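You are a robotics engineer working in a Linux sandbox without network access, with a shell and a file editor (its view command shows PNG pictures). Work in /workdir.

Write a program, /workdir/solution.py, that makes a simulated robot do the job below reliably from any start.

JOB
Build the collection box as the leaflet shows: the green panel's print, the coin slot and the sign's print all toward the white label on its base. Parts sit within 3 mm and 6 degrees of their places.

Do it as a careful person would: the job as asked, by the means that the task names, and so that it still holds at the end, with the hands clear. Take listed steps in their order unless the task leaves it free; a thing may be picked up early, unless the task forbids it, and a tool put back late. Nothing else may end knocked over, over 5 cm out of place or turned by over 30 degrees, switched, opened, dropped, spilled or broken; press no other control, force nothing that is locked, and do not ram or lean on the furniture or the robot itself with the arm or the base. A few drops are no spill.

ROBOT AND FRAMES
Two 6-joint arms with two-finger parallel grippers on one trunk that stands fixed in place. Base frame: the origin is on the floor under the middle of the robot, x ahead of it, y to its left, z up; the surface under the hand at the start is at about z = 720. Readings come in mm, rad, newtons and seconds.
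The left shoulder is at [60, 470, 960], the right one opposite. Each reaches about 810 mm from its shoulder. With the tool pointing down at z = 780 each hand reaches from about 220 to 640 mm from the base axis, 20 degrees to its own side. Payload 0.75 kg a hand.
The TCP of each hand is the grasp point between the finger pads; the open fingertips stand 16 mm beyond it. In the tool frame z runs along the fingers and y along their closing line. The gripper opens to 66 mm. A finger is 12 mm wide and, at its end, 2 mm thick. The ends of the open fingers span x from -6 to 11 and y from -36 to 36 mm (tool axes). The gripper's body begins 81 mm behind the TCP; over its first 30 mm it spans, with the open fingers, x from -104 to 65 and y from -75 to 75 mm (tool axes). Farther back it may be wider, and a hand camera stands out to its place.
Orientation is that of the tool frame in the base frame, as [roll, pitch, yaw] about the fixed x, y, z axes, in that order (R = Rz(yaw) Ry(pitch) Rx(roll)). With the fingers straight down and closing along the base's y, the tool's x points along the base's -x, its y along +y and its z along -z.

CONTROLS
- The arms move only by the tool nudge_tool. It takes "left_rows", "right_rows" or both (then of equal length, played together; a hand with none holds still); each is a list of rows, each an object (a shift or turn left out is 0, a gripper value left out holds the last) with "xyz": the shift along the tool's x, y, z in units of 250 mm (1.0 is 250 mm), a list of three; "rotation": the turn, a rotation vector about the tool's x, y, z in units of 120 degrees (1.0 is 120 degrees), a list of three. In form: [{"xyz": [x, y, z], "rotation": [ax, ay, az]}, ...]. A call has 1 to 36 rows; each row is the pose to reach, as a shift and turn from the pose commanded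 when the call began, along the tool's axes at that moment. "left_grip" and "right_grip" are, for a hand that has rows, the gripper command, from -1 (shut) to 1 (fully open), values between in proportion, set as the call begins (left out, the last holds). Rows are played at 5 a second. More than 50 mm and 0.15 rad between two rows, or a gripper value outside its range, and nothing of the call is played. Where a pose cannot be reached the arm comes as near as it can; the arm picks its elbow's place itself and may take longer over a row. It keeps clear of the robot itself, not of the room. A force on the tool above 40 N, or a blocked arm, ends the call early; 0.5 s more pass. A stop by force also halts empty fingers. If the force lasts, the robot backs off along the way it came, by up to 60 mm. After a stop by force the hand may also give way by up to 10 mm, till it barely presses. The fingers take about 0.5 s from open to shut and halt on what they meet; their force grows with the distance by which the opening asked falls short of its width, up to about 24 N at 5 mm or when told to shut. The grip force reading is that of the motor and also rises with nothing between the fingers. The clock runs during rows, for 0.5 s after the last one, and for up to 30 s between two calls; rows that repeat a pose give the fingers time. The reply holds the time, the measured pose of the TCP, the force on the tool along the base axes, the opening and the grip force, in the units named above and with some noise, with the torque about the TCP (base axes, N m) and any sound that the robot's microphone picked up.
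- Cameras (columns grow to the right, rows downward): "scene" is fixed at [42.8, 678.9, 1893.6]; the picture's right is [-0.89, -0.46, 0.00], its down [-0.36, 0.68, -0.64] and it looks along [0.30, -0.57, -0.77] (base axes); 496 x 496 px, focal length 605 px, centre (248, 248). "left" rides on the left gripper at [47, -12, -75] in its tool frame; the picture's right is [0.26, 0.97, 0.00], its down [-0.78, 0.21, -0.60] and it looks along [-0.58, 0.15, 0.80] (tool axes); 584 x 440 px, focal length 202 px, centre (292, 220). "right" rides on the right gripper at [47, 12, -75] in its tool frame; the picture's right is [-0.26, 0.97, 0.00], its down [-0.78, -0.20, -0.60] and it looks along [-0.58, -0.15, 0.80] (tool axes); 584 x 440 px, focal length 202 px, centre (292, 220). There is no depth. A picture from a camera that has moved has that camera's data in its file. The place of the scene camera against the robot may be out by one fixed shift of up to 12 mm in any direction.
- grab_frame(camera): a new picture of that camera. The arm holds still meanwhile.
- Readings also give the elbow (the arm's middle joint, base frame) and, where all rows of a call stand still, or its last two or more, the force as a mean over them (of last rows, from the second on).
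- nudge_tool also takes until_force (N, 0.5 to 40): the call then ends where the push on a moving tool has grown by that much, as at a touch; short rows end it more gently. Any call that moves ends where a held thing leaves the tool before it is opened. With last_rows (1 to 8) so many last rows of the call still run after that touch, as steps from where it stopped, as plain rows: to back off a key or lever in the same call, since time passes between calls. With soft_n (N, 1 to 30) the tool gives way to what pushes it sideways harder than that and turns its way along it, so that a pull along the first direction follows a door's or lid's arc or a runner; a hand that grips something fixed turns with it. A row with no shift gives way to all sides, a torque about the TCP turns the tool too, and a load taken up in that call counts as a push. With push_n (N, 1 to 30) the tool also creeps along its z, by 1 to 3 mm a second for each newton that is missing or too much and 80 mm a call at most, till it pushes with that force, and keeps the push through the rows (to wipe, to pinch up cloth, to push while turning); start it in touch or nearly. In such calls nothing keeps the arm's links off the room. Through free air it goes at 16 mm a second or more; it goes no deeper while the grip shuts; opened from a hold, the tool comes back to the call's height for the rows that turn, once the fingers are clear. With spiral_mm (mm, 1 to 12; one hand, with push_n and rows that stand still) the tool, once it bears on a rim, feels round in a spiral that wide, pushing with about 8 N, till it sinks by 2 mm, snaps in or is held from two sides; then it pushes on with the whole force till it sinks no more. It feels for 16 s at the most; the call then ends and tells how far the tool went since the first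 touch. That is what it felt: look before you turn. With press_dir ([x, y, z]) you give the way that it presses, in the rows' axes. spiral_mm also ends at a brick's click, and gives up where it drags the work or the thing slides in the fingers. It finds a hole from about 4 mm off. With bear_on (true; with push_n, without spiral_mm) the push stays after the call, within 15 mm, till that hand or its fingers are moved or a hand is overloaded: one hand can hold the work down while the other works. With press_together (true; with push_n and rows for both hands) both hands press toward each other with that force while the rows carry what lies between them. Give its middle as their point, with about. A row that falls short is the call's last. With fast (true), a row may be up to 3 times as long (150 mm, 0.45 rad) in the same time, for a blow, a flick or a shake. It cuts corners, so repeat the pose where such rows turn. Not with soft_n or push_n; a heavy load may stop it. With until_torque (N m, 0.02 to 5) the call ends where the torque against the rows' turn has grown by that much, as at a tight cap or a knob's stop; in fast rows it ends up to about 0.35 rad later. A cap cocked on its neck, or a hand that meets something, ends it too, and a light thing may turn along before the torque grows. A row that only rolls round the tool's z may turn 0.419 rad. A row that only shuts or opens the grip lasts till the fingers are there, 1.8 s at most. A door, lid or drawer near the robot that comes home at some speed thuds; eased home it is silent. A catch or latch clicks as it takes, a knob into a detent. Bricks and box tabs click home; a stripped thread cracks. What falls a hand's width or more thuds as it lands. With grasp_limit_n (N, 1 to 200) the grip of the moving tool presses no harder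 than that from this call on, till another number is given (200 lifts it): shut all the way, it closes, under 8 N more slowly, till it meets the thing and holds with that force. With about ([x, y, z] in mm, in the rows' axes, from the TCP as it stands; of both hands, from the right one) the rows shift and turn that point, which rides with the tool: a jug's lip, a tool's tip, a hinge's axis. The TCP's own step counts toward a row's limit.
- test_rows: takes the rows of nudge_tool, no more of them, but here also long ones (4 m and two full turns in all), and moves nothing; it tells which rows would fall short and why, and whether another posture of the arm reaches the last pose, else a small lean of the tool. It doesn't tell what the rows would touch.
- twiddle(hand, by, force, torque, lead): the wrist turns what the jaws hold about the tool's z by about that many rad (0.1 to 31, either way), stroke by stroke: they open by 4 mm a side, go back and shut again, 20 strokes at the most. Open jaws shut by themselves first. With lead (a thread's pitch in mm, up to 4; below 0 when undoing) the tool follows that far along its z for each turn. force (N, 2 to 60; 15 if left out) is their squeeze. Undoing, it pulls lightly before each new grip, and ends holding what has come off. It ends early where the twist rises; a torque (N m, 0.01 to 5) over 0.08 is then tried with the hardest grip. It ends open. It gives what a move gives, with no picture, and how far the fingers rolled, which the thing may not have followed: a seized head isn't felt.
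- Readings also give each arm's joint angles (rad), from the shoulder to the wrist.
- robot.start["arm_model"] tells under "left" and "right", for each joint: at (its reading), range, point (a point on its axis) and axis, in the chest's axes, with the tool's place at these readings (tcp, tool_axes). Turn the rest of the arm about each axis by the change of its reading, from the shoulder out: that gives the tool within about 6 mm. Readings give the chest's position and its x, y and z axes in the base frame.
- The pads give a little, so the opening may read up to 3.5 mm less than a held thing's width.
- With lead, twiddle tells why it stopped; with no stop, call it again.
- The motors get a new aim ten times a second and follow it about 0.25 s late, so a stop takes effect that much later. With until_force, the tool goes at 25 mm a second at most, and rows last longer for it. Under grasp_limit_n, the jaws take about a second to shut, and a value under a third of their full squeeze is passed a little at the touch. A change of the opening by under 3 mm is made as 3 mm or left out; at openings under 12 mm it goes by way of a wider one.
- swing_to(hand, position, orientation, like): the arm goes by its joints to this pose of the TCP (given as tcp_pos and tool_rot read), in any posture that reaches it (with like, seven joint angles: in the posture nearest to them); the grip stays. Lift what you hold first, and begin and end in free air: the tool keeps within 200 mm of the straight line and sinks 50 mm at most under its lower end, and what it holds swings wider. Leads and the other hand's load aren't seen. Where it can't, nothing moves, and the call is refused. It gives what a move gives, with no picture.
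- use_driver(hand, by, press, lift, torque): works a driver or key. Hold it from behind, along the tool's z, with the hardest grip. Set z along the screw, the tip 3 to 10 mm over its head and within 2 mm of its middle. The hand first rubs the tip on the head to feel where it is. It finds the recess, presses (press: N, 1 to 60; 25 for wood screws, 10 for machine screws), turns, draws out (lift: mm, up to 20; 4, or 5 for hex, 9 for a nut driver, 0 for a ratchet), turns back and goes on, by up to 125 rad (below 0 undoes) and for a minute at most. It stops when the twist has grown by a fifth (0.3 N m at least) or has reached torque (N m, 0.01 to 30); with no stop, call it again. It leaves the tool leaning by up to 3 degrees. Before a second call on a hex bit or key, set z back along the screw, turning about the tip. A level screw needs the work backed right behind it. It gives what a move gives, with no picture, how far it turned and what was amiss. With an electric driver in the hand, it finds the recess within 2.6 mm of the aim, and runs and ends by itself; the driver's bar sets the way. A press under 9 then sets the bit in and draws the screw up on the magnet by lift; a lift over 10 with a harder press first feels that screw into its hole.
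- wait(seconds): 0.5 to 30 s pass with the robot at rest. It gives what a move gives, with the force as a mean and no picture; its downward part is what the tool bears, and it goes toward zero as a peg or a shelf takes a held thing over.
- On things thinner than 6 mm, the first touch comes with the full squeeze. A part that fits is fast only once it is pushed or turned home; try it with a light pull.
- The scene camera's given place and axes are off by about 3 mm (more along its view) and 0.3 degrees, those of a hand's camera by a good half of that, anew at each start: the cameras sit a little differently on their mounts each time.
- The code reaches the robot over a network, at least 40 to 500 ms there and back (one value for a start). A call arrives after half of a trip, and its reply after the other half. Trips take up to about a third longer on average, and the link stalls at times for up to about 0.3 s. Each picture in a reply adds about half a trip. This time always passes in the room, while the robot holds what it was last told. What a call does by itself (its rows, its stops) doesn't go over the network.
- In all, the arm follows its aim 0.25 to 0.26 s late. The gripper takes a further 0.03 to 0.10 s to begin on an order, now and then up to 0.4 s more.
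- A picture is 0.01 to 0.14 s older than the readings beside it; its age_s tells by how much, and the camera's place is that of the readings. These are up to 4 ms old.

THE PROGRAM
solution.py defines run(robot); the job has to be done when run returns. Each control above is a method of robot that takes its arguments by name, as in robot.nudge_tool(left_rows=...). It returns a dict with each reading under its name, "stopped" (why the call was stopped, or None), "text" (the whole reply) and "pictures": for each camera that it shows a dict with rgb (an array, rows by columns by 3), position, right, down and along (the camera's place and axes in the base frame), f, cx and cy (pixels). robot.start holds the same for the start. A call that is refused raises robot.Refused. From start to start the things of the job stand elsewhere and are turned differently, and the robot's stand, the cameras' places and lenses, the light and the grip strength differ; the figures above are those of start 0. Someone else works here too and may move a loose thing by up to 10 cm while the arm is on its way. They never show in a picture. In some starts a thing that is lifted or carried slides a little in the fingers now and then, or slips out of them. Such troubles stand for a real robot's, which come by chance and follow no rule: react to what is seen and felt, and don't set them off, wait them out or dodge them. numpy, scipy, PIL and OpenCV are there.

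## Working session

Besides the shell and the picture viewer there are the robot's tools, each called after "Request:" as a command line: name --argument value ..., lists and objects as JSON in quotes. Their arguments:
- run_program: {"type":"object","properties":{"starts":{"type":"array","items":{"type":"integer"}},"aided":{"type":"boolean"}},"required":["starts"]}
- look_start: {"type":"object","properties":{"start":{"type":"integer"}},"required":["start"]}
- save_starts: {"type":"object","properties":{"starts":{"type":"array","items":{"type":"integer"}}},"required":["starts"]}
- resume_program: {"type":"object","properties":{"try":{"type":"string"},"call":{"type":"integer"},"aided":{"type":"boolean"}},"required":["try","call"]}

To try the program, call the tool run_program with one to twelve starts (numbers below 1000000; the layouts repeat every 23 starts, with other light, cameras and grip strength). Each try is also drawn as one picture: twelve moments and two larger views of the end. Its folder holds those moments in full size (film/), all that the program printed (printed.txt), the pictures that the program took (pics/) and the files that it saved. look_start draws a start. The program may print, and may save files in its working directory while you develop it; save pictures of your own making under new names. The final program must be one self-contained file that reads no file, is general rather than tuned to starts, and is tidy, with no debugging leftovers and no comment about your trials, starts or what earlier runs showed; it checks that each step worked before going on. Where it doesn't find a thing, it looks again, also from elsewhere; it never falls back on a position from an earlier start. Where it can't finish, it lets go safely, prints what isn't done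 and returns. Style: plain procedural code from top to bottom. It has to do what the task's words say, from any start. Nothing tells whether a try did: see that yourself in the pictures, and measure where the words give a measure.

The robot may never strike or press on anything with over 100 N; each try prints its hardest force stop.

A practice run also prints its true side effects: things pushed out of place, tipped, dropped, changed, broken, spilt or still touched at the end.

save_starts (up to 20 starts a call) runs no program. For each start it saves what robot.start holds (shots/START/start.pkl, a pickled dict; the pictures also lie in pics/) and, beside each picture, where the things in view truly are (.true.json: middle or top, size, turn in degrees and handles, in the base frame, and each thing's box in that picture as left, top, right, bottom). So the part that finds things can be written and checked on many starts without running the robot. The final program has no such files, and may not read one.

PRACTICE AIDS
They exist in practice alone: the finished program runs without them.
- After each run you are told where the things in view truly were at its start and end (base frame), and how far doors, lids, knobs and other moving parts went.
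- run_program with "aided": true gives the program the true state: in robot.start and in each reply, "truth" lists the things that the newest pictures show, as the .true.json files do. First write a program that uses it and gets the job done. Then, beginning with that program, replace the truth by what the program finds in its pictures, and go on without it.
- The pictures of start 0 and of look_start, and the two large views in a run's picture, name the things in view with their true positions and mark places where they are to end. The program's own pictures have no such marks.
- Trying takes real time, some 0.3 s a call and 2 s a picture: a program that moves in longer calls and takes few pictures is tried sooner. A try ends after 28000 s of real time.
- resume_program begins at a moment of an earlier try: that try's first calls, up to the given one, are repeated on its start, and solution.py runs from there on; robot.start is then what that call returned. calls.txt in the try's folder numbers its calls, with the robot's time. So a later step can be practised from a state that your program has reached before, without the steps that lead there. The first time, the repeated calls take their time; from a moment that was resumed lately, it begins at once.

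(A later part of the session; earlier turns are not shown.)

```bash
cd /workdir && cat src/b_vision.py
```

```text
# ---------------------------------------------------------------- seeing

# Colours against the table's: brightness, warmth and greenness, as logarithms.
COLOURS = {"table": ((-0.1, 0, 0), (0.3, 0.12, 0.08)),
           "wood": ((-0.8, 0.9, 0.03), (0.35, 0.25, 0.1)),
           "post": ((-0.35, 0.65, 0.08), (0.3, 0.22, 0.1)),
           "dark": ((-1.45, 0.55, 0), (0.4, 0.3, 0.1)),
           "hole": ((-2.8, 0.9, 0), (0.65, 0.9, 0.5)),
           "green": ((-2.0, -0.1, 0.95), (0.5, 0.4, 0.25)),
           "yellow": ((-1.1, 1.9, 0.6), (0.4, 0.5, 0.25))}


def snap(hand):
    picture = world["robot"].grab_frame(camera=hand)["pictures"][hand]
    view = dict(hand=hand, camera=hand + " camera", f=picture["f"], centre=np.array([picture["cx"], picture["cy"]]) - 0.5,
                image=cv2.GaussianBlur(picture["rgb"].astype(np.float32), (0, 0), 0.6))
    if hand not in world["white"]:
        points = spots(range(280, 640, 10), range(-500, 450, 10), TABLE)
        colours = pixels_at(view, project(view, points[in_view(view, points, [])]))
        colours = colours[colours.sum(1) > np.percentile(colours.sum(1), 50)]
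        world["white"][hand] = np.median(colours, axis=0)
    view["image"] *= 200 / world["white"][hand]
    return view


def project(view, points):
    local = apply(inv(where(view["camera"])), points)
    return local[..., :2] / np.maximum(local[..., 2:], 1e-3) * view["f"] + view["centre"]


def pixels_at(view, pixels):
    grid = pixels.reshape(len(pixels), -1, 2).astype(np.float32)
    colours = cv2.remap(view["image"], grid[..., 0], grid[..., 1], cv2.INTER_CUBIC, borderMode=cv2.BORDER_REPLICATE)
    return colours.reshape(*pixels.shape[:-1], 3)


def likeness(colours, kind):
    """From 0 to 1, how much the colours look like this material."""
    red, green, blue = np.moveaxis(np.log((np.maximum(colours, 0) + 6) / 206), -1, 0)
    tone = np.stack([(red + green + blue) / 3, red - blue, green - (red + blue) / 2], axis=-1)
    return 1 / (1 + (norm((tone - COLOURS[kind][0]) / COLOURS[kind][1]) / 2) ** 6)


def depth_to(eye, points, pose, solids):
    """At what share of the way to each point the line of sight first meets one of the solids."""
    back = inv(pose)
    origin, depth = apply(back, eye), np.full(len(points), np.inf)
    rays = apply(back, points) - origin
    for planes in solids:
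        rates = rays @ planes[:, :3].T + 1e-9
        meets = -(planes[:, :3] @ origin + planes[:, 3]) / rates
        enter, leave = np.where(rates < 0, meets, 0).max(1), np.where(rates > 0, meets, np.inf).min(1)
        depth = np.where(enter < leave, np.minimum(depth, enter), depth)
    return depth


def in_view(view, points, things, slack=0):
    """Which points lie in the picture, and at most slack mm behind a gripper or one of the things."""
    camera, pixels = where(view["camera"]), project(view, points)
    seen = ((pixels > 4) & (pixels < 2 * view["centre"] - 4)).all(1) & (apply(inv(camera), points)[:, 2] > 20)
    screens = [(where(name), SHAPES[name]["solids"]) for name in things]
    for hand in HANDS:
        screens += [(where(hand) @ np.diag([1, side, 1, 1]) @ frame((0, gap(hand) / 2, 0)), FINGER) for side in (-1, 1)]
        if hand != view["hand"]:
            screens.append((where(hand), [block(oblong(85, 75, -20), -200, -60)]))
    for pose, solids in screens:
        seen[seen] = depth_to(camera[:3, 3], points[seen], pose, solids) > 1 - slack / norm(points[seen] - camera[:3, 3])
    return seen


def known_things():
    return [name for name in SHAPES if where(name)[2, 3] > 0]


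def riders(name):
    return [other for other in SHAPES if world["parent"][other] == name]


def colour_spots(name):
    """Where which colour shows, on the thing and on the parts that stand in it."""
    return SHAPES[name]["colours"] + [(kind, apply(world["pose"][part], points))
                                      for part in riders(name) for kind, points in SHAPES[part]["colours"]]


def pixel_rates(view, name, points, directions):
    """How far each point of a thing moves in the picture, along its direction, with each error."""
    camera = where(view["camera"])
    local = apply(inv(camera), points)
    slope = np.c_[directions, -(directions * local[:, :2]).sum(1) / local[:, 2]] * view["f"] / local[:, 2:]
    slope = slope @ camera[:3, :3].T
    return np.c_[slope, np.cross(points, slope)] @ (twists_of(name) - twists_of(view["camera"]))


def edge_samples(view, name):
    """Points along the thing's visible edges: pixels, normals, rates, and the number on the same edge."""
    camera, pose = where(view["camera"]), where(name)
    edges = apply(pose, SHAPES[name]["edges"])
    counts = np.ceil(norm(edges[:, 1] - edges[:, 0]) * view["f"] / norm(edges.mean(1) - camera[:3, 3]) / 2).astype(int)
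    index = np.repeat(np.arange(len(edges)), counts)
    along = (edges[:, 1] - edges[:, 0])[index]
    points = edges[index, 0] + along * np.concatenate([(np.arange(n) + 0.5) / n for n in counts])[:, None]
    pixels = project(view, points)
    tangents = project(view, points + along / counts[index, None]) - pixels
    stride = np.ceil(3.5 / (norm(tangents) + 1e-6)).astype(int)
    keep = in_view(view, points, known_things()) & (np.arange(len(index)) % stride == 0) & (norm(tangents) > 0.3)
    index, points, pixels, tangents = index[keep], points[keep], pixels[keep], tangents[keep]
    normals = tangents[:, ::-1] * (-1, 1) / norm(tangents)[:, None]
    # Of edges that run too close together to be told apart, only those on the outline are used.
    sight = [apply(camera, np.c_[(pixels + side * normals - view["centre"]) / view["f"], np.ones(len(pixels))]) for side in (-0.4, 0.4)]
    inner = np.isfinite([depth_to(camera[:3, 3], ends, pose, SHAPES[name]["solids"]) for ends in sight]).all(0)
    a, b = cKDTree(pixels).query_pairs(4, output_type="ndarray").T
    close = (index[a] != index[b]) & (abs((normals[a] * normals[b]).sum(1)) > 0.95)
    close &= abs(((pixels[a] - pixels[b]) * normals[a]).sum(1)) < 2.5
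    keep = ~(inner & np.isin(np.arange(len(index)), np.r_[a[close], b[close]]))
    index, points, pixels, normals = index[keep], points[keep], pixels[keep], normals[keep]
    return pixels, normals, pixel_rates(view, name, points, normals), np.bincount(index, minlength=1)[index]


def edge_peaks(view, pixels, normals, reach):
    """The places and strengths (0 to 1) of the clearest changes of colour along each normal."""
    steps = np.arange(-reach - 1.5, reach + 1.6, 0.5)
    line = pixels[:, None] + steps[:, None] * normals[:, None]
    profile = np.mean([pixels_at(view, line + k * normals[:, None, ::-1] * (-1, 1)) for k in (-1.5, 0, 1.5)], axis=0)
    change = norm(profile[:, 4:] - profile[:, :-4]) * np.sqrt(150 / (profile[:, 2:-2].mean(2).clip(0) + 30))
    before, here, after = change[:, :-2], change[:, 1:-1], change[:, 2:]
    places = steps[3:-3] + 0.25 * (before - after) / np.minimum(before - 2 * here + after, -1e-6)
    strengths = np.where((here >= before) & (here > after), here ** 1.5 / (here ** 1.5 + 25 ** 1.5), 0)
    best = np.argsort(-strengths, axis=1)[:, :3 + reach // 4]
    return np.take_along_axis(places, best, 1), np.take_along_axis(strengths, best, 1)


def align(rates, places, strengths, weights, starts, widths):
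    """From each start, draws the model's edges onto the peaks; gives the best end and its matches."""
    size = rates.shape[1]
    for width in widths:
        fits = strengths * np.exp(-0.5 * np.square((places - (starts @ rates.T)[..., None]) / width))
        match, target = fits.max(2), places[np.arange(len(places)), fits.argmax(2)]
        pull = (match * weights / max(1, width / 1.5) ** 2)[..., None] * rates
        information = rates.T @ pull + np.eye(size)
        scores = 0.5 * match.sum(1) - 0.5 * np.square(starts).sum(1)
        starts = np.linalg.solve(information, (target[:, None] @ pull).transpose(0, 2, 1))[..., 0]
    best = scores.argmax()
    return starts[best], information[best], match[best], scores[best]


def fit(view, names):
    """Updates the filter from the edges of these things; gives the share of each one's edges that matched."""
    values, vectors = np.linalg.eigh(world["cov"])
    root = vectors[:, values > 1e-9] * np.sqrt(values[values > 1e-9])
    state, chance = np.zeros(root.shape[1]), np.random.default_rng(0)
    for limit, tries in ((36, 48), (8, 24), (3, 1)):
        samples = [edge_samples(view, name) for name in names]
        pixels, normals, rates, counts = map(np.concatenate, zip(*samples))
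        if len(pixels) < 10:
            return dict.fromkeys(names, 0.0), 0.0
        rates = rates @ root
        sizes, modes = np.linalg.svd(rates, full_matrices=False)[1:]
        modes = modes[sizes > 0.05]
        reach = int(np.clip(3 * np.percentile(norm(rates), 90) + 2, 3, limit))
        places, strengths = edge_peaks(view, pixels, normals, reach)
        rates, now = rates @ modes.T, modes @ state
        scatter = chance.normal(size=(tries, len(now))) * np.linspace(0, 1.3, tries)[:, None]
        scatter *= np.minimum(1, reach / 2 / (abs(scatter @ rates.T).max(1, keepdims=True) + 1e-6))
        widths = np.r_[np.geomspace(max(1, reach / 5), 0.8, 8), 0.8, 0.8]
        found, information, match, score = align(rates, places + (rates @ now)[:, None], strengths,
                                                 1 / (0.15 + 0.05 * counts), now + scatter, widths)
        correct(root @ (modes.T @ found - state))
        state = modes.T @ found
    root = root @ modes.T
    world["cov"] = world["cov"] - root @ (np.eye(len(found)) - np.linalg.inv(information)) @ root.T
    parts = np.split(match > 0.25, np.cumsum([len(sample[0]) for sample in samples])[:-1])
    return {name: part.sum() / (len(part) + 5) for name, part in zip(names, parts)}, score


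def search(view, name, middle, reach):
    """The level poses near a place at which the thing's colours suit the picture best, best first."""
    cell, margin = 4, 40
    size = int(2 * reach / cell)
    axis = (np.arange(size + 2 * margin) - size / 2 - margin) * cell
    groups = []
    for kind, points in colour_spots(name):
        plane = spots(middle[0] + axis, middle[1] + axis, TABLE + points[0, 2])
        suits = likeness(pixels_at(view, project(view, plane).reshape(len(axis), -1, 2)), kind)
        suits[~in_view(view, plane, []).reshape(suits.shape)] = 0.2
        groups.append((cv2.blur(suits, (2, 2)).astype(np.float32), points))
    yaws = np.arange(-180, 180, 4)
    scores = np.zeros((len(yaws), size, size), np.float32)
    for score, yaw in zip(scores, yaws):
        for suits, points in groups:
            cells = np.round(apply(level(0, 0, 0, yaw), points)[:, :2] / cell + 0.5).astype(int) + margin
            score += np.log(0.1 + sum(suits[i:i + size, j:j + size] for i, j in cells) / len(cells)) / len(groups)
    poses = []
    for _ in range(8):
        k, i, j = np.unravel_index(scores.argmax(), scores.shape)
        poses.append((np.exp(scores[k, i, j]), level(middle[0] + axis[i + margin], middle[1] + axis[j + margin], TABLE, yaws[k])))
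        scores[np.arange(k - 6, k + 7) % len(yaws), max(0, i - 6):i + 7, max(0, j - 6):j + 7] = -9
    return poses


def place_seen(view, name, pose):
    """Starts a thing afresh on the table, known only by where it shows in the picture."""
    assume(name, None, pose, [60, 60, 0.2, 0.05, 0.05, 3])
    rates = pixel_rates(view, name, apply(pose, [(0, 0, 20)] * 2), np.eye(2))
    gain = world["cov"] @ rates.T
    world["cov"] = world["cov"] - gain @ np.linalg.solve(rates @ gain + 9 * np.eye(2), gain.T)


def agreement(view, name):
    """How well the thing's colours show where it is thought to be, and how much of it is in view."""
    shares, cover = [], 1.0
    for kind, points in colour_spots(name):
        points = apply(where(name), points)
        cover = min(cover, in_view(view, points, []).mean())
        seen = in_view(view, points, known_things(), 12)
        if seen.sum() > 1:
            shares.append(likeness(pixels_at(view, project(view, points[seen])), kind).mean())
    return np.prod(shares) ** (1 / 3) if shares else 0.0, cover


def detect(view, name, middle, reach):
    """Tries the likeliest poses of a thing in the picture, and keeps the best if it is good."""
    memory, tried = remember(), []
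    for suits, pose in search(view, name, middle, reach):
        place_seen(view, name, pose)
        shares, score = fit(view, [name])
        colours, cover = agreement(view, name)
        tried.append((colours * shares[name] * min(1, 0.4 + cover), cover, remember()))
        restore(memory)
    quality, cover, state = max(tried, key=lambda entry: entry[0])
    if quality > 0.55 and cover > 0.5:
        restore(state)
        return True
    return False


def confirm(view, name, *others):
    """Fits a thing where it is thought to be; undoes that if the picture does not bear it out."""
    memory = remember()
    share = fit(view, [name, *others])[0][name]
    if share > 0.82 or share > 0.55 and agreement(view, name)[0] > 0.7:
        return True
    restore(memory)
    return False
```

```bash
cd /workdir && cat src/c_motion.py
```

```text
# ---------------------------------------------------------------- moving

def rest_offset(hand, joints):
    """How far each joint's aim lies from the joint when friction holds it neither way."""
    return SAG * tool_rates(*forward(hand, joints))[2] + world["drift"][hand]


def take_up_aim(hand):
    """Takes it that the arm is aimed at the place where it rests."""
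    world["goal"][hand] = read_joints(hand)
    world["aim"][hand] = read_joints(hand) + rest_offset(hand, read_joints(hand))


def play(hand, aims, opening=None, **options):
    """Sends joint aims as rows; gives why the arm stopped early, if it did."""
    if opening is not None:
        options[hand + "_grip"] = opening / 33 - 1
    while aims:
        back, rows = inv(forward(hand, world["aim"][hand])[0]), []
        while aims and len(rows) < 36 and (not rows or norm(rows[-1]["rotation"]) < 1.3):
            world["aim"][hand] = aims.pop(0)
            step = back @ forward(hand, world["aim"][hand])[0]
            rows.append({"xyz": (step[:3, 3] / 250).tolist(), "rotation": (turn_of(step) / 120).tolist()})
        before = read_joints(hand)
        world["reply"] = world["robot"].nudge_tool(**{hand + "_rows": rows}, **options)
        loosen(hand, 0.02 + 0.15 * np.sqrt(norm(read_joints(hand) - before)) * np.ones(6))
        if world["reply"]["stopped"]:
            take_up_aim(hand)
            return world["reply"]["stopped"]
    return None


def move(hand, poses, pace=30, touching=False, opening=None):
    """Takes the tool along straight lines through the poses, at most pace mm a row.

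    Each joint is aimed beyond its goal by its sag and its friction.  In free air the way starts
    where the arm is, and the miss at its end is learnt; in touch it goes on from the last goal.
    """
    offset = world["offset"][hand]
    joints = (world["goal"][hand] if touching else read_joints(hand)) + offset
    lead = world["aim"][hand] - (joints - offset) - rest_offset(hand, joints - offset)
    aims = []
    for pose in poses:
        first, start = joints, forward(hand, joints)[0]
        far = norm(turn_of(inv(start) @ pose)) > 20 or norm(pose[:3, 3] - start[:3, 3]) > 150
        last = solve(hand, pose, None if far else first)[0]
        rows = int(np.ceil(1.3 * max(norm(pose[:3, 3] - start[:3, 3]) / pace, abs(last - first).max() / min(0.11, pace / 100), 0.1)))
        for share in np.arange(1, rows + 1) / rows:
            share -= 0.3 * np.sin(2 * np.pi * share) / (2 * np.pi)
            guess = first + (last - first) * share
            waypoint = forward(hand, guess)[0]
            waypoint[:3, 3] = start[:3, 3] + (pose[:3, 3] - start[:3, 3]) * share
            previous, joints = joints, solve(hand, waypoint, guess)[0]
            lead = np.clip(lead + 4 * (joints - previous), -PLAY, PLAY)
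            aims.append(joints - offset + rest_offset(hand, joints - offset) + lead)
    world["goal"][hand] = joints - offset
    stopped = play(hand, in_short_steps(hand, aims + aims[-1:]), opening)
    if not touching:
        drift = np.clip(world["drift"][hand] + 0.6 * (world["goal"][hand] - read_joints(hand)), -0.04, 0.04)
        world["drift"][hand], world["aim"][hand] = 0.8 * drift, world["aim"][hand] - 0.2 * drift
    return stopped


def in_short_steps(hand, aims):
    """Puts more aims in between wherever a row would be too long."""
    steps, last = [], world["aim"][hand]
    for aim in aims:
        step = inv(forward(hand, last)[0]) @ forward(hand, aim)[0]
        count = int(max(norm(step[:3, 3]) / 45, norm(turn_of(step)) / 8)) + 1
        steps += [last + (aim - last) * (k + 1) / count for k in range(count)]
        last = aim
    return steps


def settle(hand, pose, within=1.0, pace=30, opening=None):
    """Moves to a pose in free air and corrects the miss."""
    for _ in range(4):
        stopped = move(hand, [pose], pace, opening=opening)
        miss = inv(pose) @ where(hand)
        if stopped or max(norm(miss[:3, 3]), 1.5 * norm(turn_of(miss))) < within:
            return stopped
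        pace, opening = 4, None
    return None


def pressing(hand, pose, force):
    """Where to send the tool so that it stays at the pose while it presses down with a force."""
    rates = tool_rates(*forward(hand, read_joints(hand)))
    give = rates @ (GIVE * rates[2] * -force)
    return frame(pose[:3, 3] + give[:3], give[3:] / DEG) @ frame(-pose[:3, 3]) @ pose


def set_fingers(hand, opening):
    play(hand, [world["aim"][hand]] * 5, opening)


def grip_pose(point, face, lean):
    """The tool's pose for a pinch at a point: turned about the upright, then leant about its closing line."""
    return frame(point, (0, 0, face)) @ frame(turn=(0, lean, 0)) @ DOWN @ frame(-PINCH)
```

```bash
cd /workdir && cat src/d_job.py
```

```text
# ---------------------------------------------------------------- finding

# Where each hand looks over the table from: x, y, z of its pinch, its turn and its lean.
LOOKOUTS = {"left": [(330, 90, 1000, 0, -22), (340, 280, 1000, 0, -18), (330, 60, 1000, 0, -4), (400, 120, 980, -20, -32)],
            "right": [(330, -330, 1020, 0, -22), (330, -330, 1020, 0, -2), (330, -130, 1000, 10, -22), (400, -300, 1000, 0, -32)]}
PARKED = {"left": (330, 300, 1020), "right": (330, -330, 1020)}
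NUDGED = [4, 4, 0, 0, 0, 2]    # how far a thing on the table may lie from where it was last seen


def held_by(hand):
    return next(iter(riders(hand)), None)


def clear_height():
    """The height at which the fingertips, or what they carry, pass over all the parts."""
    return 25 + max([TABLE + 124] + [apply(where(name), SHAPES[name]["edges"])[..., 2].max()
                                     for name in known_things() if world["parent"][name] not in HANDS])


def rise(hand):
    """Goes straight up, slowly at first, till the hand can pass over the parts."""
    lowest = where(held_by(hand))[2, 3] if held_by(hand) else apply(where(hand), PINCH)[2]
    start, height = where(hand), clear_height() - lowest
    if height > 30:
        move(hand, [raised(start, 26)], 6, touching=True)
    if height > 5:
        move(hand, [raised(start, height)], 20)


def park(hand):
    rise(hand)
    move(hand, [grip_pose(PARKED[hand], 0, -10)])


def survey(hand, names):
    """Looks for things on the table from one lookout after the other; tells whether all were found."""
    for x, y, z, face, lean in LOOKOUTS[hand]:
        move(hand, [grip_pose((x, y, z), face, lean)])
        view = snap(hand)
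        names = [name for name in names if not detect(view, name, (470, y), 300)]
        if "base" in known_things() and "base" not in names:
            confirm(view, "base")
        if not names:
            return True
    return False


def look(hand, *names):
    return confirm(snap(hand), *dict.fromkeys(names))


def look_over(hand, name):
    """Checks from above that a thing on the table is still in its place; if not, finds it anew."""
    loosen(name, NUDGED)
    view = snap(hand)
    if confirm(view, name):
        return True
    detect(view, name, where(name)[:2, 3], 130) or survey(hand, [name])
    return False


def read_grooves(view, name):
    """Turns the post's frame so that its grooves lie where the picture shows them."""
    memory, tried = remember(), []
    for yaw in (0, 90, 180, 270):
        world["pose"][name] = world["pose"][name] @ level(0, 0, 0, yaw)
        tried.append((fit(view, [name, holder_of(name)])[0][name], remember()))
        restore(memory)
    restore(max(tried, key=lambda entry: entry[0])[1])


def read_print(view, name):
    """Turns the part's frame so that its front is the printed face."""
    points = apply(where(name), [(x, 0, z) for x in range(-24, 25, 2) for z in range(30, 82, 2)])
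    colours = pixels_at(view, project(view, points[in_view(view, points, [])]))
    printed = np.mean(norm(np.log((colours.clip(0) + 10) / (np.median(colours, axis=0) + 10))) > 0.5)
    note("print", name, printed, len(colours))  #DEV
    if (printed > 0.05) != (apply(inv(where(name)), where(view["camera"])[:3, 3])[1] < 0):
        assume(name, holder_of(name), world["pose"][name] @ level(0, 0, 0, 180), STOCK[name][2])


def best_grip(options):
    """Of (hand, grip, lean, poses of the thing), the hand and grip that reach all poses with the least lean."""
    best, best_worth = (None, None), -np.inf
    for hand, grip, lean, poses in sorted(options, key=lambda option: abs(option[2])):
        cost = 0.008 * abs(lean) + 0.01 * max(0, -lean - 8)
        if 0.4 - cost > best_worth:
            margin = min(room(hand, pose @ grip) for pose in poses)
            if margin > -0.05 and min(margin, 0.4) - cost > best_worth:
                best, best_worth = (hand, grip), min(margin, 0.4) - cost
    return best


# ---------------------------------------------------------------- the base

def free_place():
    """A place for the base that both arms reach, with a clear way there."""
    start = where("base")
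    others = np.vstack([apply(where(name), fringe(x, y, 0)) for name, x, y in
                        (("lid", 68, 68), ("post block", 120, 25), ("panel block", 120, 65))])
    best, best_cost = None, np.inf
    for x in range(365, 440, 10):
        for y in range(-110, 40, 10):
            goal = level(x, y, TABLE, yaw_of(start))
            clear = min(abs(apply(inv(between(start, goal, share)), others)[:, :2]).max(1).min() - 72 for share in (0.3, 0.6, 1))
            cost = np.hypot(x - 365, y + 45) + 4 * max(0, 35 - clear)
            if cost < best_cost:
                best, best_cost = goal, cost
    return best


def pinch_base(hand, grip):
    """Comes down to the base, looking at it on the way, and pinches the outer wall of a socket."""
    move(hand, [raised(where("base") @ grip, 150)], opening=28)
    if not look_over(hand, "base"):
        return False
    for height in (50, 22):
        settle(hand, where("base") @ grip @ frame((0, 0, -height)), 1.5)
        if not look(hand, "base"):
            return False
    settle(hand, where("base") @ grip @ frame((0, 0, -12)), 1.0, 6)
    move(hand, [where("base") @ grip], 4)
    set_fingers(hand, 0)
    note("gap", gap(hand))  #DEV
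    return 10 < gap(hand) < 16


def draw_base_near():
    """Slides the base to where both arms reach it."""
    for _ in range(5):
        start, goal = where("base"), free_place()
        if norm(start[:2, 3] - goal[:2, 3]) < 20:
            return True
        hand, grip = best_grip([(hand, level(0, 0, 0, side) @ grip_pose((x, 65.2, 24), face, lean) @ frame((0.8, 0, 8)), lean,
                                 (raised(start, 50), start, goal)) for hand in HANDS for side in (0, 90, 180, 270)
                                for x in (-48, 48) for face in (0, 180) for lean in (0, 12, -12, 24, -24, 34, -34)])
        if hand is None:
            return False
        note("drag", hand, six(goal), six(grip))  #DEV
        if pinch_base(hand, grip):
            hand_over("base", hand, np.ones(6))
            move(hand, [goal @ inv(world["pose"]["base"])], 12, touching=True)
            end = where("base")
            assume("base", None, level(end[0, 3], end[1, 3], TABLE, yaw_of(end)), [3, 3, 0.2, 0.05, 0.05, 3])
        move(hand, [where(hand)], opening=28)
        move(hand, [where(hand) @ frame((0, 0, -20))], 10)
        rise(hand)
        look_over(hand, "base")
        if hand == "left":
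            park(hand)
    return False


# ---------------------------------------------------------------- the parts

SOCKETS = [level(-48, -48, 8, 0), level(48, -48, 8, 90), level(48, 48, 8, 180), level(-48, 48, 8, 270)]
SEATED = [0.3, 0.3, 0.2, 0.2, 0.2, 1]    # how far a part that is home may lie from its place

# For each kind of part: the point of the pinch, the part's thickness there, the opening to come with,
# how deep it goes into its seat, its half sizes there, and by how many degrees it is tilted to go in.
# Its way in is a list of strokes with a check after each.  A stroke is a list of steps:
# the force to press with, then the inset, height, share of the tilt and swing that poised() takes.
KINDS = {
    "post": dict(pinch=(-2.5, -2.5, 50), thick=20, opening=38, depth=16, half=(10, 10), tilt=(5, 5), way=[
        [(0, 2.5, -2.5, 1), (1.2, -4, -2.5, 1), (1.5, -3, -6, 0.7)],
        [(1, -1, -10, 0.5), (1.5, 0, -14, 0), (3.5, 0, -16, 0)]]),
    "panel": dict(pinch=(0, 0, 58), thick=3, opening=24, depth=100, half=(42.5, 1.5), tilt=(6, 6), way=[
        [(0, (2.2, 1), -3, 1), (1, (2.2, -7), -3, 1), (0.5, (0, -1), -5, 1)],
        [(0, (-2.5, 0), -6, 1, -1), (0, (-2.5, 0), -11.5, 1, -1), (1, (-2.5, -7), -11, 1, 5), (0.5, (-1, -1), -11, 0.5)],
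        [(0.5, 0, -18, 0), (0.5, 0, -95, 0), (2.5, 0, -100, 0)]]),
    "lid": dict(pinch=(0, 3.8, 25), thick=22, opening=44, depth=9, half=(58, 58), tilt=(2, 2), way=[
        [(0, -3, -3, 1)], [(0.5, 7, -3.5, 1)], [(1, 2, -6, 0), (2.5, 0, -9, 0)]]),
    "sign": dict(pinch=(0, 0, 68), thick=4, opening=26, depth=13, half=(18, 2), tilt=(7, 6), way=[
        [(0, (5, 1), -3, 1), (1, (5, -7), -3, 1)], [(1, (-6, 0), -4, 1), (1, (-3, 0), -7, 1)],
        [(1, 0, -11, 0), (2.5, 0, -13, 0)]])}


def kind_of(name):
    return KINDS["post" if name in POSTS else "panel" if name in PANELS else name]


def holder_of(name):
    """The thing on the table that the part stands in, or the part itself."""
    return name if world["parent"][name] is None else holder_of(world["parent"][name])


def plan_seats():
    """Gives each part the thing that takes it and its place there; the far sockets are filled first."""
    sockets = sorted(SOCKETS, key=lambda socket: -norm((where("base") @ socket)[:3, 3] - shoulder("right")))
    walls = [level(0, 50.5, 24), level(-50.5, 0, 24, 90), level(50.5, 0, 24, 90), level(0, -50.5, 24)]
    world["seat"] = {name: ("base", place) for name, place in zip([*POSTS, *PANELS, "lid"], [*sockets, *walls, level(0, 0, 115)])}
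    world["seat"]["sign"] = ("lid", level(0, 3.8, 23.5))


def shoulder(hand):
    return apply(world["chest"], world["model"][hand]["point"][1])


def home(name):
    seat, place = world["seat"][name]
    return where(seat) @ place


def deviation(name):
    """The part's shift and turn from its place."""
    pose = inv(home(name)) @ where(name)
    return pose[:3, 3], turn_of(pose)


def other_hand(hand):
    return HANDS[1 - HANDS.index(hand)]


def stand_by(hand):
    """Has the idle hand watch the box from the side; tells whether it sees it."""
    for _ in range(3):
        middle = where("base")[:2, 3]
        away = shoulder(hand)[:2] - middle
        pose = grip_pose((*(middle + 215 * away / norm(away)), 935), np.arctan2(*-away[::-1]) / DEG, -30)
        if norm(pose[:3, 3] - where(hand)[:3, 3]) > 30:
            rise(hand)
            move(hand, [pose], opening=66)
        if look_over(hand, "base"):
            return True
    return False


def inspect(hand, name):
    """Looks at a part in its holder, and reads which way its grooves or its print face."""
    part = where(name)
    if name in POSTS:
        poses = [where(holder_of(name)) @ grip_pose(world["pose"][name][:3, 3] + (0, 0, 150), face, 0) for face in (0, 180)]
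    else:
        side = np.sign(apply(inv(part), shoulder(hand))[1])
        poses = [part @ grip_pose((0, 50 * side, 160), -90 * side, -5)]
    move(hand, [max(poses, key=lambda pose: room(hand, pose))], opening=60)
    if not look_over(hand, holder_of(name)):
        return False
    (read_grooves if name in POSTS else read_print)(snap(hand), name)
    return True


def choose_grip(hand, name):
    """The pinch that suits both the part's holder and its seat; posts are pinched across their row."""
    kind, options = kind_of(name), []
    poses = [where(name), home(name), raised(home(name), max(60, kind["depth"] + 25)), raised(where(name), clear_height() - where(name)[2, 3])]
    for face in (0, 90, 180, 270) if name in POSTS else (0, 180):
        point = np.array(kind["pinch"], float)
        if name in POSTS:
            point[1 - face // 90 % 2] = 0
        if name not in POSTS or abs((world["pose"][name] @ level(0, 0, 0, face))[0, 0]) > 0.7:
            options += [(hand, grip_pose(point, face, lean), lean, poses) for lean in (0, 8, -8, 15, -15, 22, -22, 30, -30)]
    grip = best_grip(options)[1]
    note(name, "grip", six(grip) if grip is not None else None, grip is not None and [round(float(room(hand, p @ grip)), 2) for p in poses])  #DEV
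    return grip


def holds(hand, name):
    return -2.5 < gap(hand) - kind_of(name)["thick"] < 1.5


def take(hand, name):
    """Comes down over a part, looking at it on the way, pinches it and lifts it clear."""
    kind, holder = kind_of(name), holder_of(name)
    rise(hand)
    if name in (*POSTS, "front panel", "sign") and holder != "base" and not inspect(hand, name):
        return False
    grip = choose_grip(hand, name)
    if grip is None:
        return False
    move(hand, [raised(where(name) @ grip, clear_height() - apply(where(name) @ grip, PINCH)[2])], opening=kind["opening"])
    if not look_over(hand, holder):
        return False
    for height in (SHAPES[name]["edges"][..., 2].max() - kind["pinch"][2] + 12, 8):
        settle(hand, raised(where(name) @ grip, height), 1.5, 15)
        if not look(hand, holder, name):
            return False
    settle(hand, where(name) @ grip, 1.2, 5)
    set_fingers(hand, 0)
    note("gap", gap(hand))  #DEV
    if not holds(hand, name):
        move(hand, [where(hand)], opening=kind["opening"])
        return False
    hand_over(name, hand, [1, 1, 0.5, 1.5, 1, 1])
    rise(hand)
    measure_held(snap(hand), name, [])
    note("in hand", six(grip @ world["pose"][name]))  #DEV
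    return True


def measure_held(view, name, others):
    """Fits a held part, allowing for more and more slip in the pinch; gives the share of its edges that match."""
    pinch = inv(world["pose"][name]) @ frame(PINCH)
    memory, tried = remember(), []
    for slip in (1, 4):
        loosen(name, [0.6 * slip, 0.2, 0.6 * slip, 0.4, 2.5 * slip, 0.4], pinch)
        share = fit(view, [name, *others])[0][name]
        tried.append((share - 0.015 * slip, remember()))
        restore(memory)
        if share > 0.85:
            break
    share, state = max(tried, key=lambda entry: entry[0])
    restore(state)
    return share


def watch(hand, name):
    """Measures the box and the held part with both cameras; tells whether both are plainly seen."""
    standing = [part for part in POSTS + ["lid"] if world["parent"][part] == "base"]
    loosen("base", [1, 1, 0, 0, 0, 0.7])
    for part in standing:
        assume(part, *world["seat"][part], [0.3, 0.3, 0.2, 1.2, 1.2, 1] if part in POSTS else [2, 2, 0.5, 0.3, 0.3, 1.5])
    own, side = snap(hand), snap(other_hand(hand))
    if not confirm(side, "base", *standing):
        return False
    return max([measure_held(view, name, ["base", *standing]) for view in (own, side)]) > 0.7


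def poised(name, lead, inset, height, tilt, swing=0):
    """The pose of a part over its seat, tilted down toward its lead corner.

    That corner lies by inset inside the seat's corner, at a height over the seat's rim,
    and the part is swung about it so that its other end goes that far toward the lead side.
    """
    kind = kind_of(name)
    corner = np.r_[lead * kind["half"], 0]
    angles = lead * kind["tilt"] * tilt
    pose = frame(corner + (*(-lead * inset), kind["depth"] + height), (0, 0, -lead.prod() * swing / kind["half"][0] / 2 / DEG))
    return home(name) @ pose @ frame(turn=(-angles[1], angles[0], 0)) @ frame(-corner)


def holding_at(name, pose):
    """The tool's pose that has the held part at this pose."""
    return pose @ inv(world["pose"][name])


def insert(hand, name):
    """One try at bringing the held part home."""
    kind = kind_of(name)
    lead = np.sign(apply(inv(home(name)), shoulder(hand))[:2])
    inset, underside = kind["way"][0][0][1], np.c_[oblong(*kind["half"]), np.zeros(4)]
    rise(hand)
    if not stand_by(other_hand(hand)):
        return False
    for height in (clear_height() - home(name)[2, 3] - kind["depth"], 9):
        if height > 9:
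            move(hand, [holding_at(name, poised(name, lead, inset, height, 1))])
        else:
            settle(hand, holding_at(name, poised(name, lead, inset, height, 1)), 1.5, 10)
        if not watch(hand, name):
            return False
    settle(hand, holding_at(name, poised(name, lead, inset, 3, 1)), 0.9, 3)
    note("hover", lead, corners(name, lead))  #DEV
    for stroke in kind["way"]:
        poses = [pressing(hand, holding_at(name, poised(name, lead, *step)), force) for force, *step in stroke]
        move(hand, poses, 2 if stroke[-1][2] > -50 else 5, touching=True)
        if not watch(hand, name):
            return False
        note("   stroke", stroke[-1], corners(name, lead))  #DEV
        if (apply(where(name), underside) - apply(poised(name, lead, *stroke[-1][1:]), underside))[:, 2].max() > 2 - 0.04 * stroke[-1][2]:
            return False
    return True


def let_go(hand, name):
    """Opens the fingers, draws them clear, and checks that the part has stayed in its place."""
    seat, place = world["seat"][name]
    move(hand, [holding_at(name, home(name))], 3, touching=True)
    hand_over(name, seat, SEATED)
    move(hand, [where(hand)], opening=kind_of(name)["opening"])
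    rise(hand)
    assume(name, seat, place, [1, 1, 2, 1, 1, 1.5])
    loosen("base", [1, 1, 0, 0, 0, 0.5])
    share = max([fit(snap(camera), list(dict.fromkeys(["base", seat, name])))[0][name] for camera in HANDS])
    shift, turn = deviation(name)
    note("left", shift, turn)  #DEV
    assume(name, seat, place, SEATED)
    return share > 0.6 and norm(shift) < 3


def install(hand, name):
    if not stand_by(other_hand(hand)) or not any(take(hand, name) for _ in range(4)):
        return False
    for _ in range(5):
        if not holds(hand, name):
            return False
        if insert(hand, name):
            return let_go(hand, name)
    return False


def run(robot):
    begin(robot)
    to_do = [*POSTS, *PANELS, "lid", "sign"]
    found = survey("left", ["base", "lid", "sign block"])
    park("left")
    if found and survey("right", ["post block", "panel block"]) and draw_base_near():
        plan_seats()
        while to_do:
            if to_do[0] == "lid":
                park("left")
            if not install("left" if to_do[0] in ("lid", "sign") else "right", to_do[0]):
                break
            to_do.pop(0)
    print("Not done: " + ", ".join(to_do) if to_do else "The collection box is built.")
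    if not to_do:
        park("left")
```

```bash
cd /workdir && ls; ls dev; cat dev/build.sh dev/wrap.py dev/lib.py dev/mm.py dev/sm.py dev/ed.py dev/show.py; ls tries 2>/dev/null | tail -30
```

```text
dev
pics
runs
shots
solution.py
src
start0
a2.py
a3.py
a4.pkl
a4.py
a5.py
build.sh
c_base.py
c_fing.py
c_fing2.py
c_fing3.py
c_lid.py
c_pan.py
c_post.py
c_sign.py
cal.py
e2.py
e3.py
e4.py
e5.py
ed.py
ex.py
explib.py
explib2.py
fing.pkl
geo.py
kin.py
lib.py
lid.pkl
m.png
m2.png
mm.py
mont.py
plot.py
s0.png
s1.png
s10.png
s11.png
s12.png
s13.png
s14.png
s15.png
s16.png
s17.png
s18.png
s19.png
s2.png
s20.png
s21.png
s22.png
s23.png
s24.png
s25.png
s26.png
s27.png
s28.png
s29.png
s3.png
s30.png
s31.png
s4.png
s5.png
s6.png
s7.png
s8.png
s9.png
show.py
sm.py
src_015
src_ctx2
t1.py
t10.py
t11.py
t2.py
t3.py
t4.py
t5.py
t6.py
t7.py
t8.py
t9.py
tab.py
v.py
wrap.py
x1.py
x2.py
x3.py
#!/bin/bash
# build.sh [experiment file]   -> solution.py with the dev harness;  build.sh final -> the tidy program
cd /workdir
if [ "$1" = final ]; then cat src/[a-y]_*.py | grep -v '#DEV$' > solution.py
else (cat src/[a-y]_*.py; echo; echo "VERBOSE = ${V:-0}"; [ -n "$1" ] && cat "$1"; cat dev/wrap.py) > solution.py; fi
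python3 -c "import ast;ast.parse(open('solution.py').read())" && wc -l solution.py


# ======================= development harness (not part of the final program)
import pickle, time, traceback
np.set_printoptions(precision=2, suppress=True, linewidth=220)
LOG = []; CALLS = [0]; TR = []
def state():
    s = {k: (v.copy() if hasattr(v, 'copy') else v) for k, v in world.items() if k not in ('robot', 'reply')}
    s['reply'] = {k: v for k, v in world['reply'].items() if k not in ('pictures',)}
    return s
def note(*a):
    TR.append('%3d %5.0f ' % (CALLS[0], world['reply']['clock']) + ' '.join(('%.2f' % x if isinstance(x, float) else str(x)) for x in a))
def six(T): return np.r_[T[:3, 3], turn_of(T)]
def corners(name, lead):
    k = kind_of(name); c = np.r_[lead * k['half'], 0]; P = inv(home(name)) @ where(name)
    a = (apply(P, c) - c) * np.r_[-lead, 1] - (0, 0, k['depth']); c2 = c * (-1, 1, 1); b = (apply(P, c2) - c2) * np.r_[-lead, 1] - (0, 0, k['depth'])
    return 'A%s B%s turn%s base%s' % (a.round(1), b.round(1), turn_of(P).round(1), six(where('base'))[[0, 1, 5]].round(1))
class Proxy:
    def __init__(s, r): s.r = r; s.start = r.start; s.Refused = r.Refused
    def __getattr__(s, n):
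        f = getattr(s.r, n)
        def g(**k):
            r = f(**k); CALLS[0] += 1
            if n == 'grab_frame':
                p = r['pictures'][k['camera']]
                LOG.append(dict(call=CALLS[0], hand=k['camera'], before=state(), pic={a: b for a, b in p.items() if a != 'rgb'}, truth=r.get('truth'), fits=[]))
            else:
                snd = [l for l in r['text'].split('\n') if any(w in l.lower() for w in ('sound', 'hear', 'click', 'thud'))]
                if r.get('stopped') or snd: note('REPLY', n, r.get('stopped'), snd)
            return r
        return g
_fit, _move, _detect, _run = fit, move, detect, run
QUIET = [0]
def fit(view, names):
    b = {n: inv(where(view['camera'])) @ where(n) for n in names}
    r = _fit(view, names)
    if not QUIET[0]:
        note('fit', view['hand'][0], ' '.join('%s=%.2f(%.1f)' % (n.replace('post ', 'p'), r[0][n], norm(apply(inv(where(view['camera'])) @ where(n), (0, 0, 20)) - apply(b[n], (0, 0, 20)))) for n in names))
        LOG[-1]['fits'].append(list(names)); LOG[-1]['fitted'] = state()
    return r
def detect(view, name, *a):
    QUIET[0] += 1; r = _detect(view, name, *a); QUIET[0] -= 1
    note('detect', name, r, six(where(name)) if r else ''); return r
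_agreement = agreement
def agreement(view, name):
    r = _agreement(view, name)
    if not QUIET[0]: TR[-1] += ' col %.2f/%.1f' % r
    return r
MOVES = []
def move(hand, poses, *a, **k):
    q0 = read_joints(hand); r = _move(hand, poses, *a, **k)
    m = where(hand) @ inv(poses[-1]); e = np.r_[where(hand)[:3, 3] - poses[-1][:3, 3], turn_of(m)]
    MOVES.append((CALLS[0], hand, q0, read_joints(hand), world['goal'][hand], world['aim'][hand], e, k.get('touching', False)))
    if VERBOSE: note('  move', hand[0], e.round(1), np.round(world['reply'][hand + '_wrist_force']))
    return r
def checkpoint(tag):
    pickle.dump(state(), open('ck_%s.pkl' % tag, 'wb')); note('CHECKPOINT', tag, 'call', CALLS[0])
def resume(robot, run, call):
    e = [e for e in pickle.load(open('/workdir/runs/%s/log.pkl' % run, 'rb'))[0] if e['call'] == call][0]
    world.clear(); world.update(e.get('fitted', e['before'])); world['robot'] = robot; CALLS[0] = call
def run(robot):
    t0 = time.process_time()
    try:
        _run(Proxy(robot))
    except Exception:
        TR.append(traceback.format_exc()); print(traceback.format_exc()[-600:])
    finally:
        note('END cpu', time.process_time() - t0, {h: (world['offset'][h] / DEG).round(1) for h in HANDS})
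        pickle.dump((LOG, MOVES, state()), open('log.pkl', 'wb')); open('trace.txt', 'w').write('\n'.join(TR) + '\n')
# loads the sources as one module, for offline work
import glob, pickle, json, time
exec(''.join(open(f).read() for f in sorted(glob.glob('/workdir/src/[a-y]_*.py'))))
np.set_printoptions(precision=2,suppress=True,linewidth=200)
TN={'base':'collection box base','lid':'slotted lid','sign':'egg-shaped sign','sign block':'egg-shaped sign'}
def truth(s):
    t={}
    for f in glob.glob(f'/workdir/shots/{s%23}/pics/*.true.json'):
        for x in json.load(open(f))['things']: t.setdefault(x['name'],x)
    return t
def overlay(view,names=None,sc=2):
    im=cv2.resize((255*(view['image'][...,::-1].clip(0,255)/255)**.8).astype(np.uint8),None,fx=sc,fy=sc,interpolation=cv2.INTER_CUBIC)
    for n in names or known_things():
        if n not in world['pose']: continue
        px,nr,_,_=edge_samples(view,n)
        if not len(px): continue
        pl,st=edge_peaks(view,px,nr,3); m=(st*np.exp(-.5*(pl/.8)**2)).max(1)
        for u,k in zip(px,m): cv2.circle(im,tuple(int(a*16) for a in (u+.5)*sc-.5),12,(0,255,0) if k>.25 else (0,0,255),-1,cv2.LINE_AA,4)
    return im
class Fake:
    def grab_frame(s,camera): return {'pictures':{camera:s.pic}}
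def load(run):
    run=glob.glob(f'/workdir/runs/{run}*')[0] if '/' not in run else run
    LOG,MOVES,end=pickle.load(open(run+'/log.pkl','rb'))
    fs=[f for f in sorted(glob.glob(run+'/pics/*.png'),key=lambda f:int(f.split('/')[-1].split('_')[0])) if 'scene' not in f]
    for e,f in zip(LOG,fs[len(fs)-len(LOG):]): e['file']=f
    return LOG,MOVES,end
def at(e,when='before'):
    world.clear(); world.update({k:(v.copy() if hasattr(v,'copy') else v) for k,v in e[when].items()}); world['reply']=e['before']['reply']
    if when=='after': world['offset']=dict(world['offset'])
    r=world['robot']=Fake(); r.pic=dict(e['pic'],rgb=cv2.imread(e['file'])[...,::-1]); return snap(e['hand'])
def six(T): return np.r_[T[:3,3],turn_of(T)]
def sheet(ims,cols,f='m.png'):
    h=max(i.shape[0] for i in ims); w=max(i.shape[1] for i in ims); ims=[cv2.copyMakeBorder(i,0,h-i.shape[0],0,w-i.shape[1],0) for i in ims]
    ims+=[ims[0]*0]*(-len(ims)%cols); cv2.imwrite(f,np.vstack([np.hstack(ims[i:i+cols]) for i in range(0,len(ims),cols)]))
# mm.py scale cols run:call[b|r] ...
from lib import *
import sys
sc=float(sys.argv[1]); ims=[]; L={}
for a in sys.argv[3:]:
    r,a,*crop=a.split(':'); LOG=L.setdefault(r,None) or load(r)[0]; L[r]=LOG
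    c=int(a.rstrip('br')); e=min(LOG,key=lambda e:abs(e['call']-c)); v=at(e,'before' if a[-1]=='b' or 'fitted' not in e else 'fitted')
    im=overlay(v,['none'] if a[-1]=='r' else None,sc)
    if crop: x0,y0,x1,y1=[int(int(k)*sc) for k in crop[0].split(',')]; im=im[y0:y1,x0:x1].copy()
    cv2.putText(im,r[4:]+' '+str(e['call'])+e['hand'][0],(3,14),0,.5,(0,255,255)); ims.append(im)
sheet(ims,int(sys.argv[2]))
# short summary of runs: sm.py 016
import sys,glob,re
for f in sorted(glob.glob('/workdir/runs/%s*/trace.txt'%sys.argv[1]),key=lambda f:int(f.split('start')[1].split('/')[0])):
    out=[];cur=''
    for l in open(f):
        w=l.split()
        if len(w)<3: continue
        t=' '.join(w[2:])
        if ' grip ' in t: out.append('| %s@%s'%(t.split(' grip')[0].replace('post ','p').replace(' panel','').replace(' pane',''),w[0]))
        elif t.startswith('hover'): out.append('h')
        elif t.startswith('stroke'): out[-1]+='.'
        elif t.startswith('detect') and 'False' in t: out.append('NO-'+t.split(' False')[0][7:].replace(' ','')+'@'+w[0])
        elif t.startswith('detect') and int(w[0])>12: out.append('refound-'+t.split(' True')[0][7:].replace(' ','')+'@'+w[0])
        elif t.startswith('drag'): out.append('drag-'+w[3][0])
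        elif t.startswith('gap') and not any(abs(float(w[3])-g)<.6 for g in (13.7,19.2,1.9,21.8,3)): out.append('GAP%s@%s'%(w[3],w[0]))
        elif t.startswith('print'): out.append('pr'+w[-2])
        elif t.startswith('REPLY'): out.append('{%s %s}'%(w[0],t[17:90]))
        elif t.startswith('!'): out.append('%s@%s'%(t[:60],w[0]))
        elif 'Error' in l: out.append(l[:100])
        elif t.startswith('END'): out.append('END@%s'%w[0])
    print(f.split('/')[-2],' '.join(out))
A,B,C,D=['/workdir/src/%s.py'%x for x in ('a_core','b_vision','c_motion','d_job')]
def sub(f,a,b,n=1):
    s=open(f).read(); assert a in s,(f,a); open(f,'w').write(s.replace(a,b,n))
def between(f,a,b,new):
    s=open(f).read(); i=s.index(a); j=s.index(b,i) if b else len(s); open(f,'w').write(s[:i]+new+s[j:])
# show.py RUN scale cols crop(x0,y0,x1,y1 or -) call[b|r] ... : overlays after (default) / before (b) the fit, or raw (r)
from lib import *
import sys
LOG=load(sys.argv[1])[0]; sc=float(sys.argv[2]); ims=[]
x0,y0,x1,y1=[int(int(a)*sc) for a in (sys.argv[4] if sys.argv[4]!='-' else '0,0,584,440').split(',')]
for a in sys.argv[5:]:
    c=int(a.rstrip('br')); e=min(LOG,key=lambda e:abs(e['call']-c)); v=at(e,'before' if a[-1]=='b' or 'fitted' not in e else 'fitted')
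    im=overlay(v,['none'] if a[-1]=='r' else None,sc)[y0:y1,x0:x1].copy(); cv2.putText(im,str(e['call']),(3,14),0,.5,(0,255,255)); ims.append(im)
sheet(ims,int(sys.argv[3]))
```

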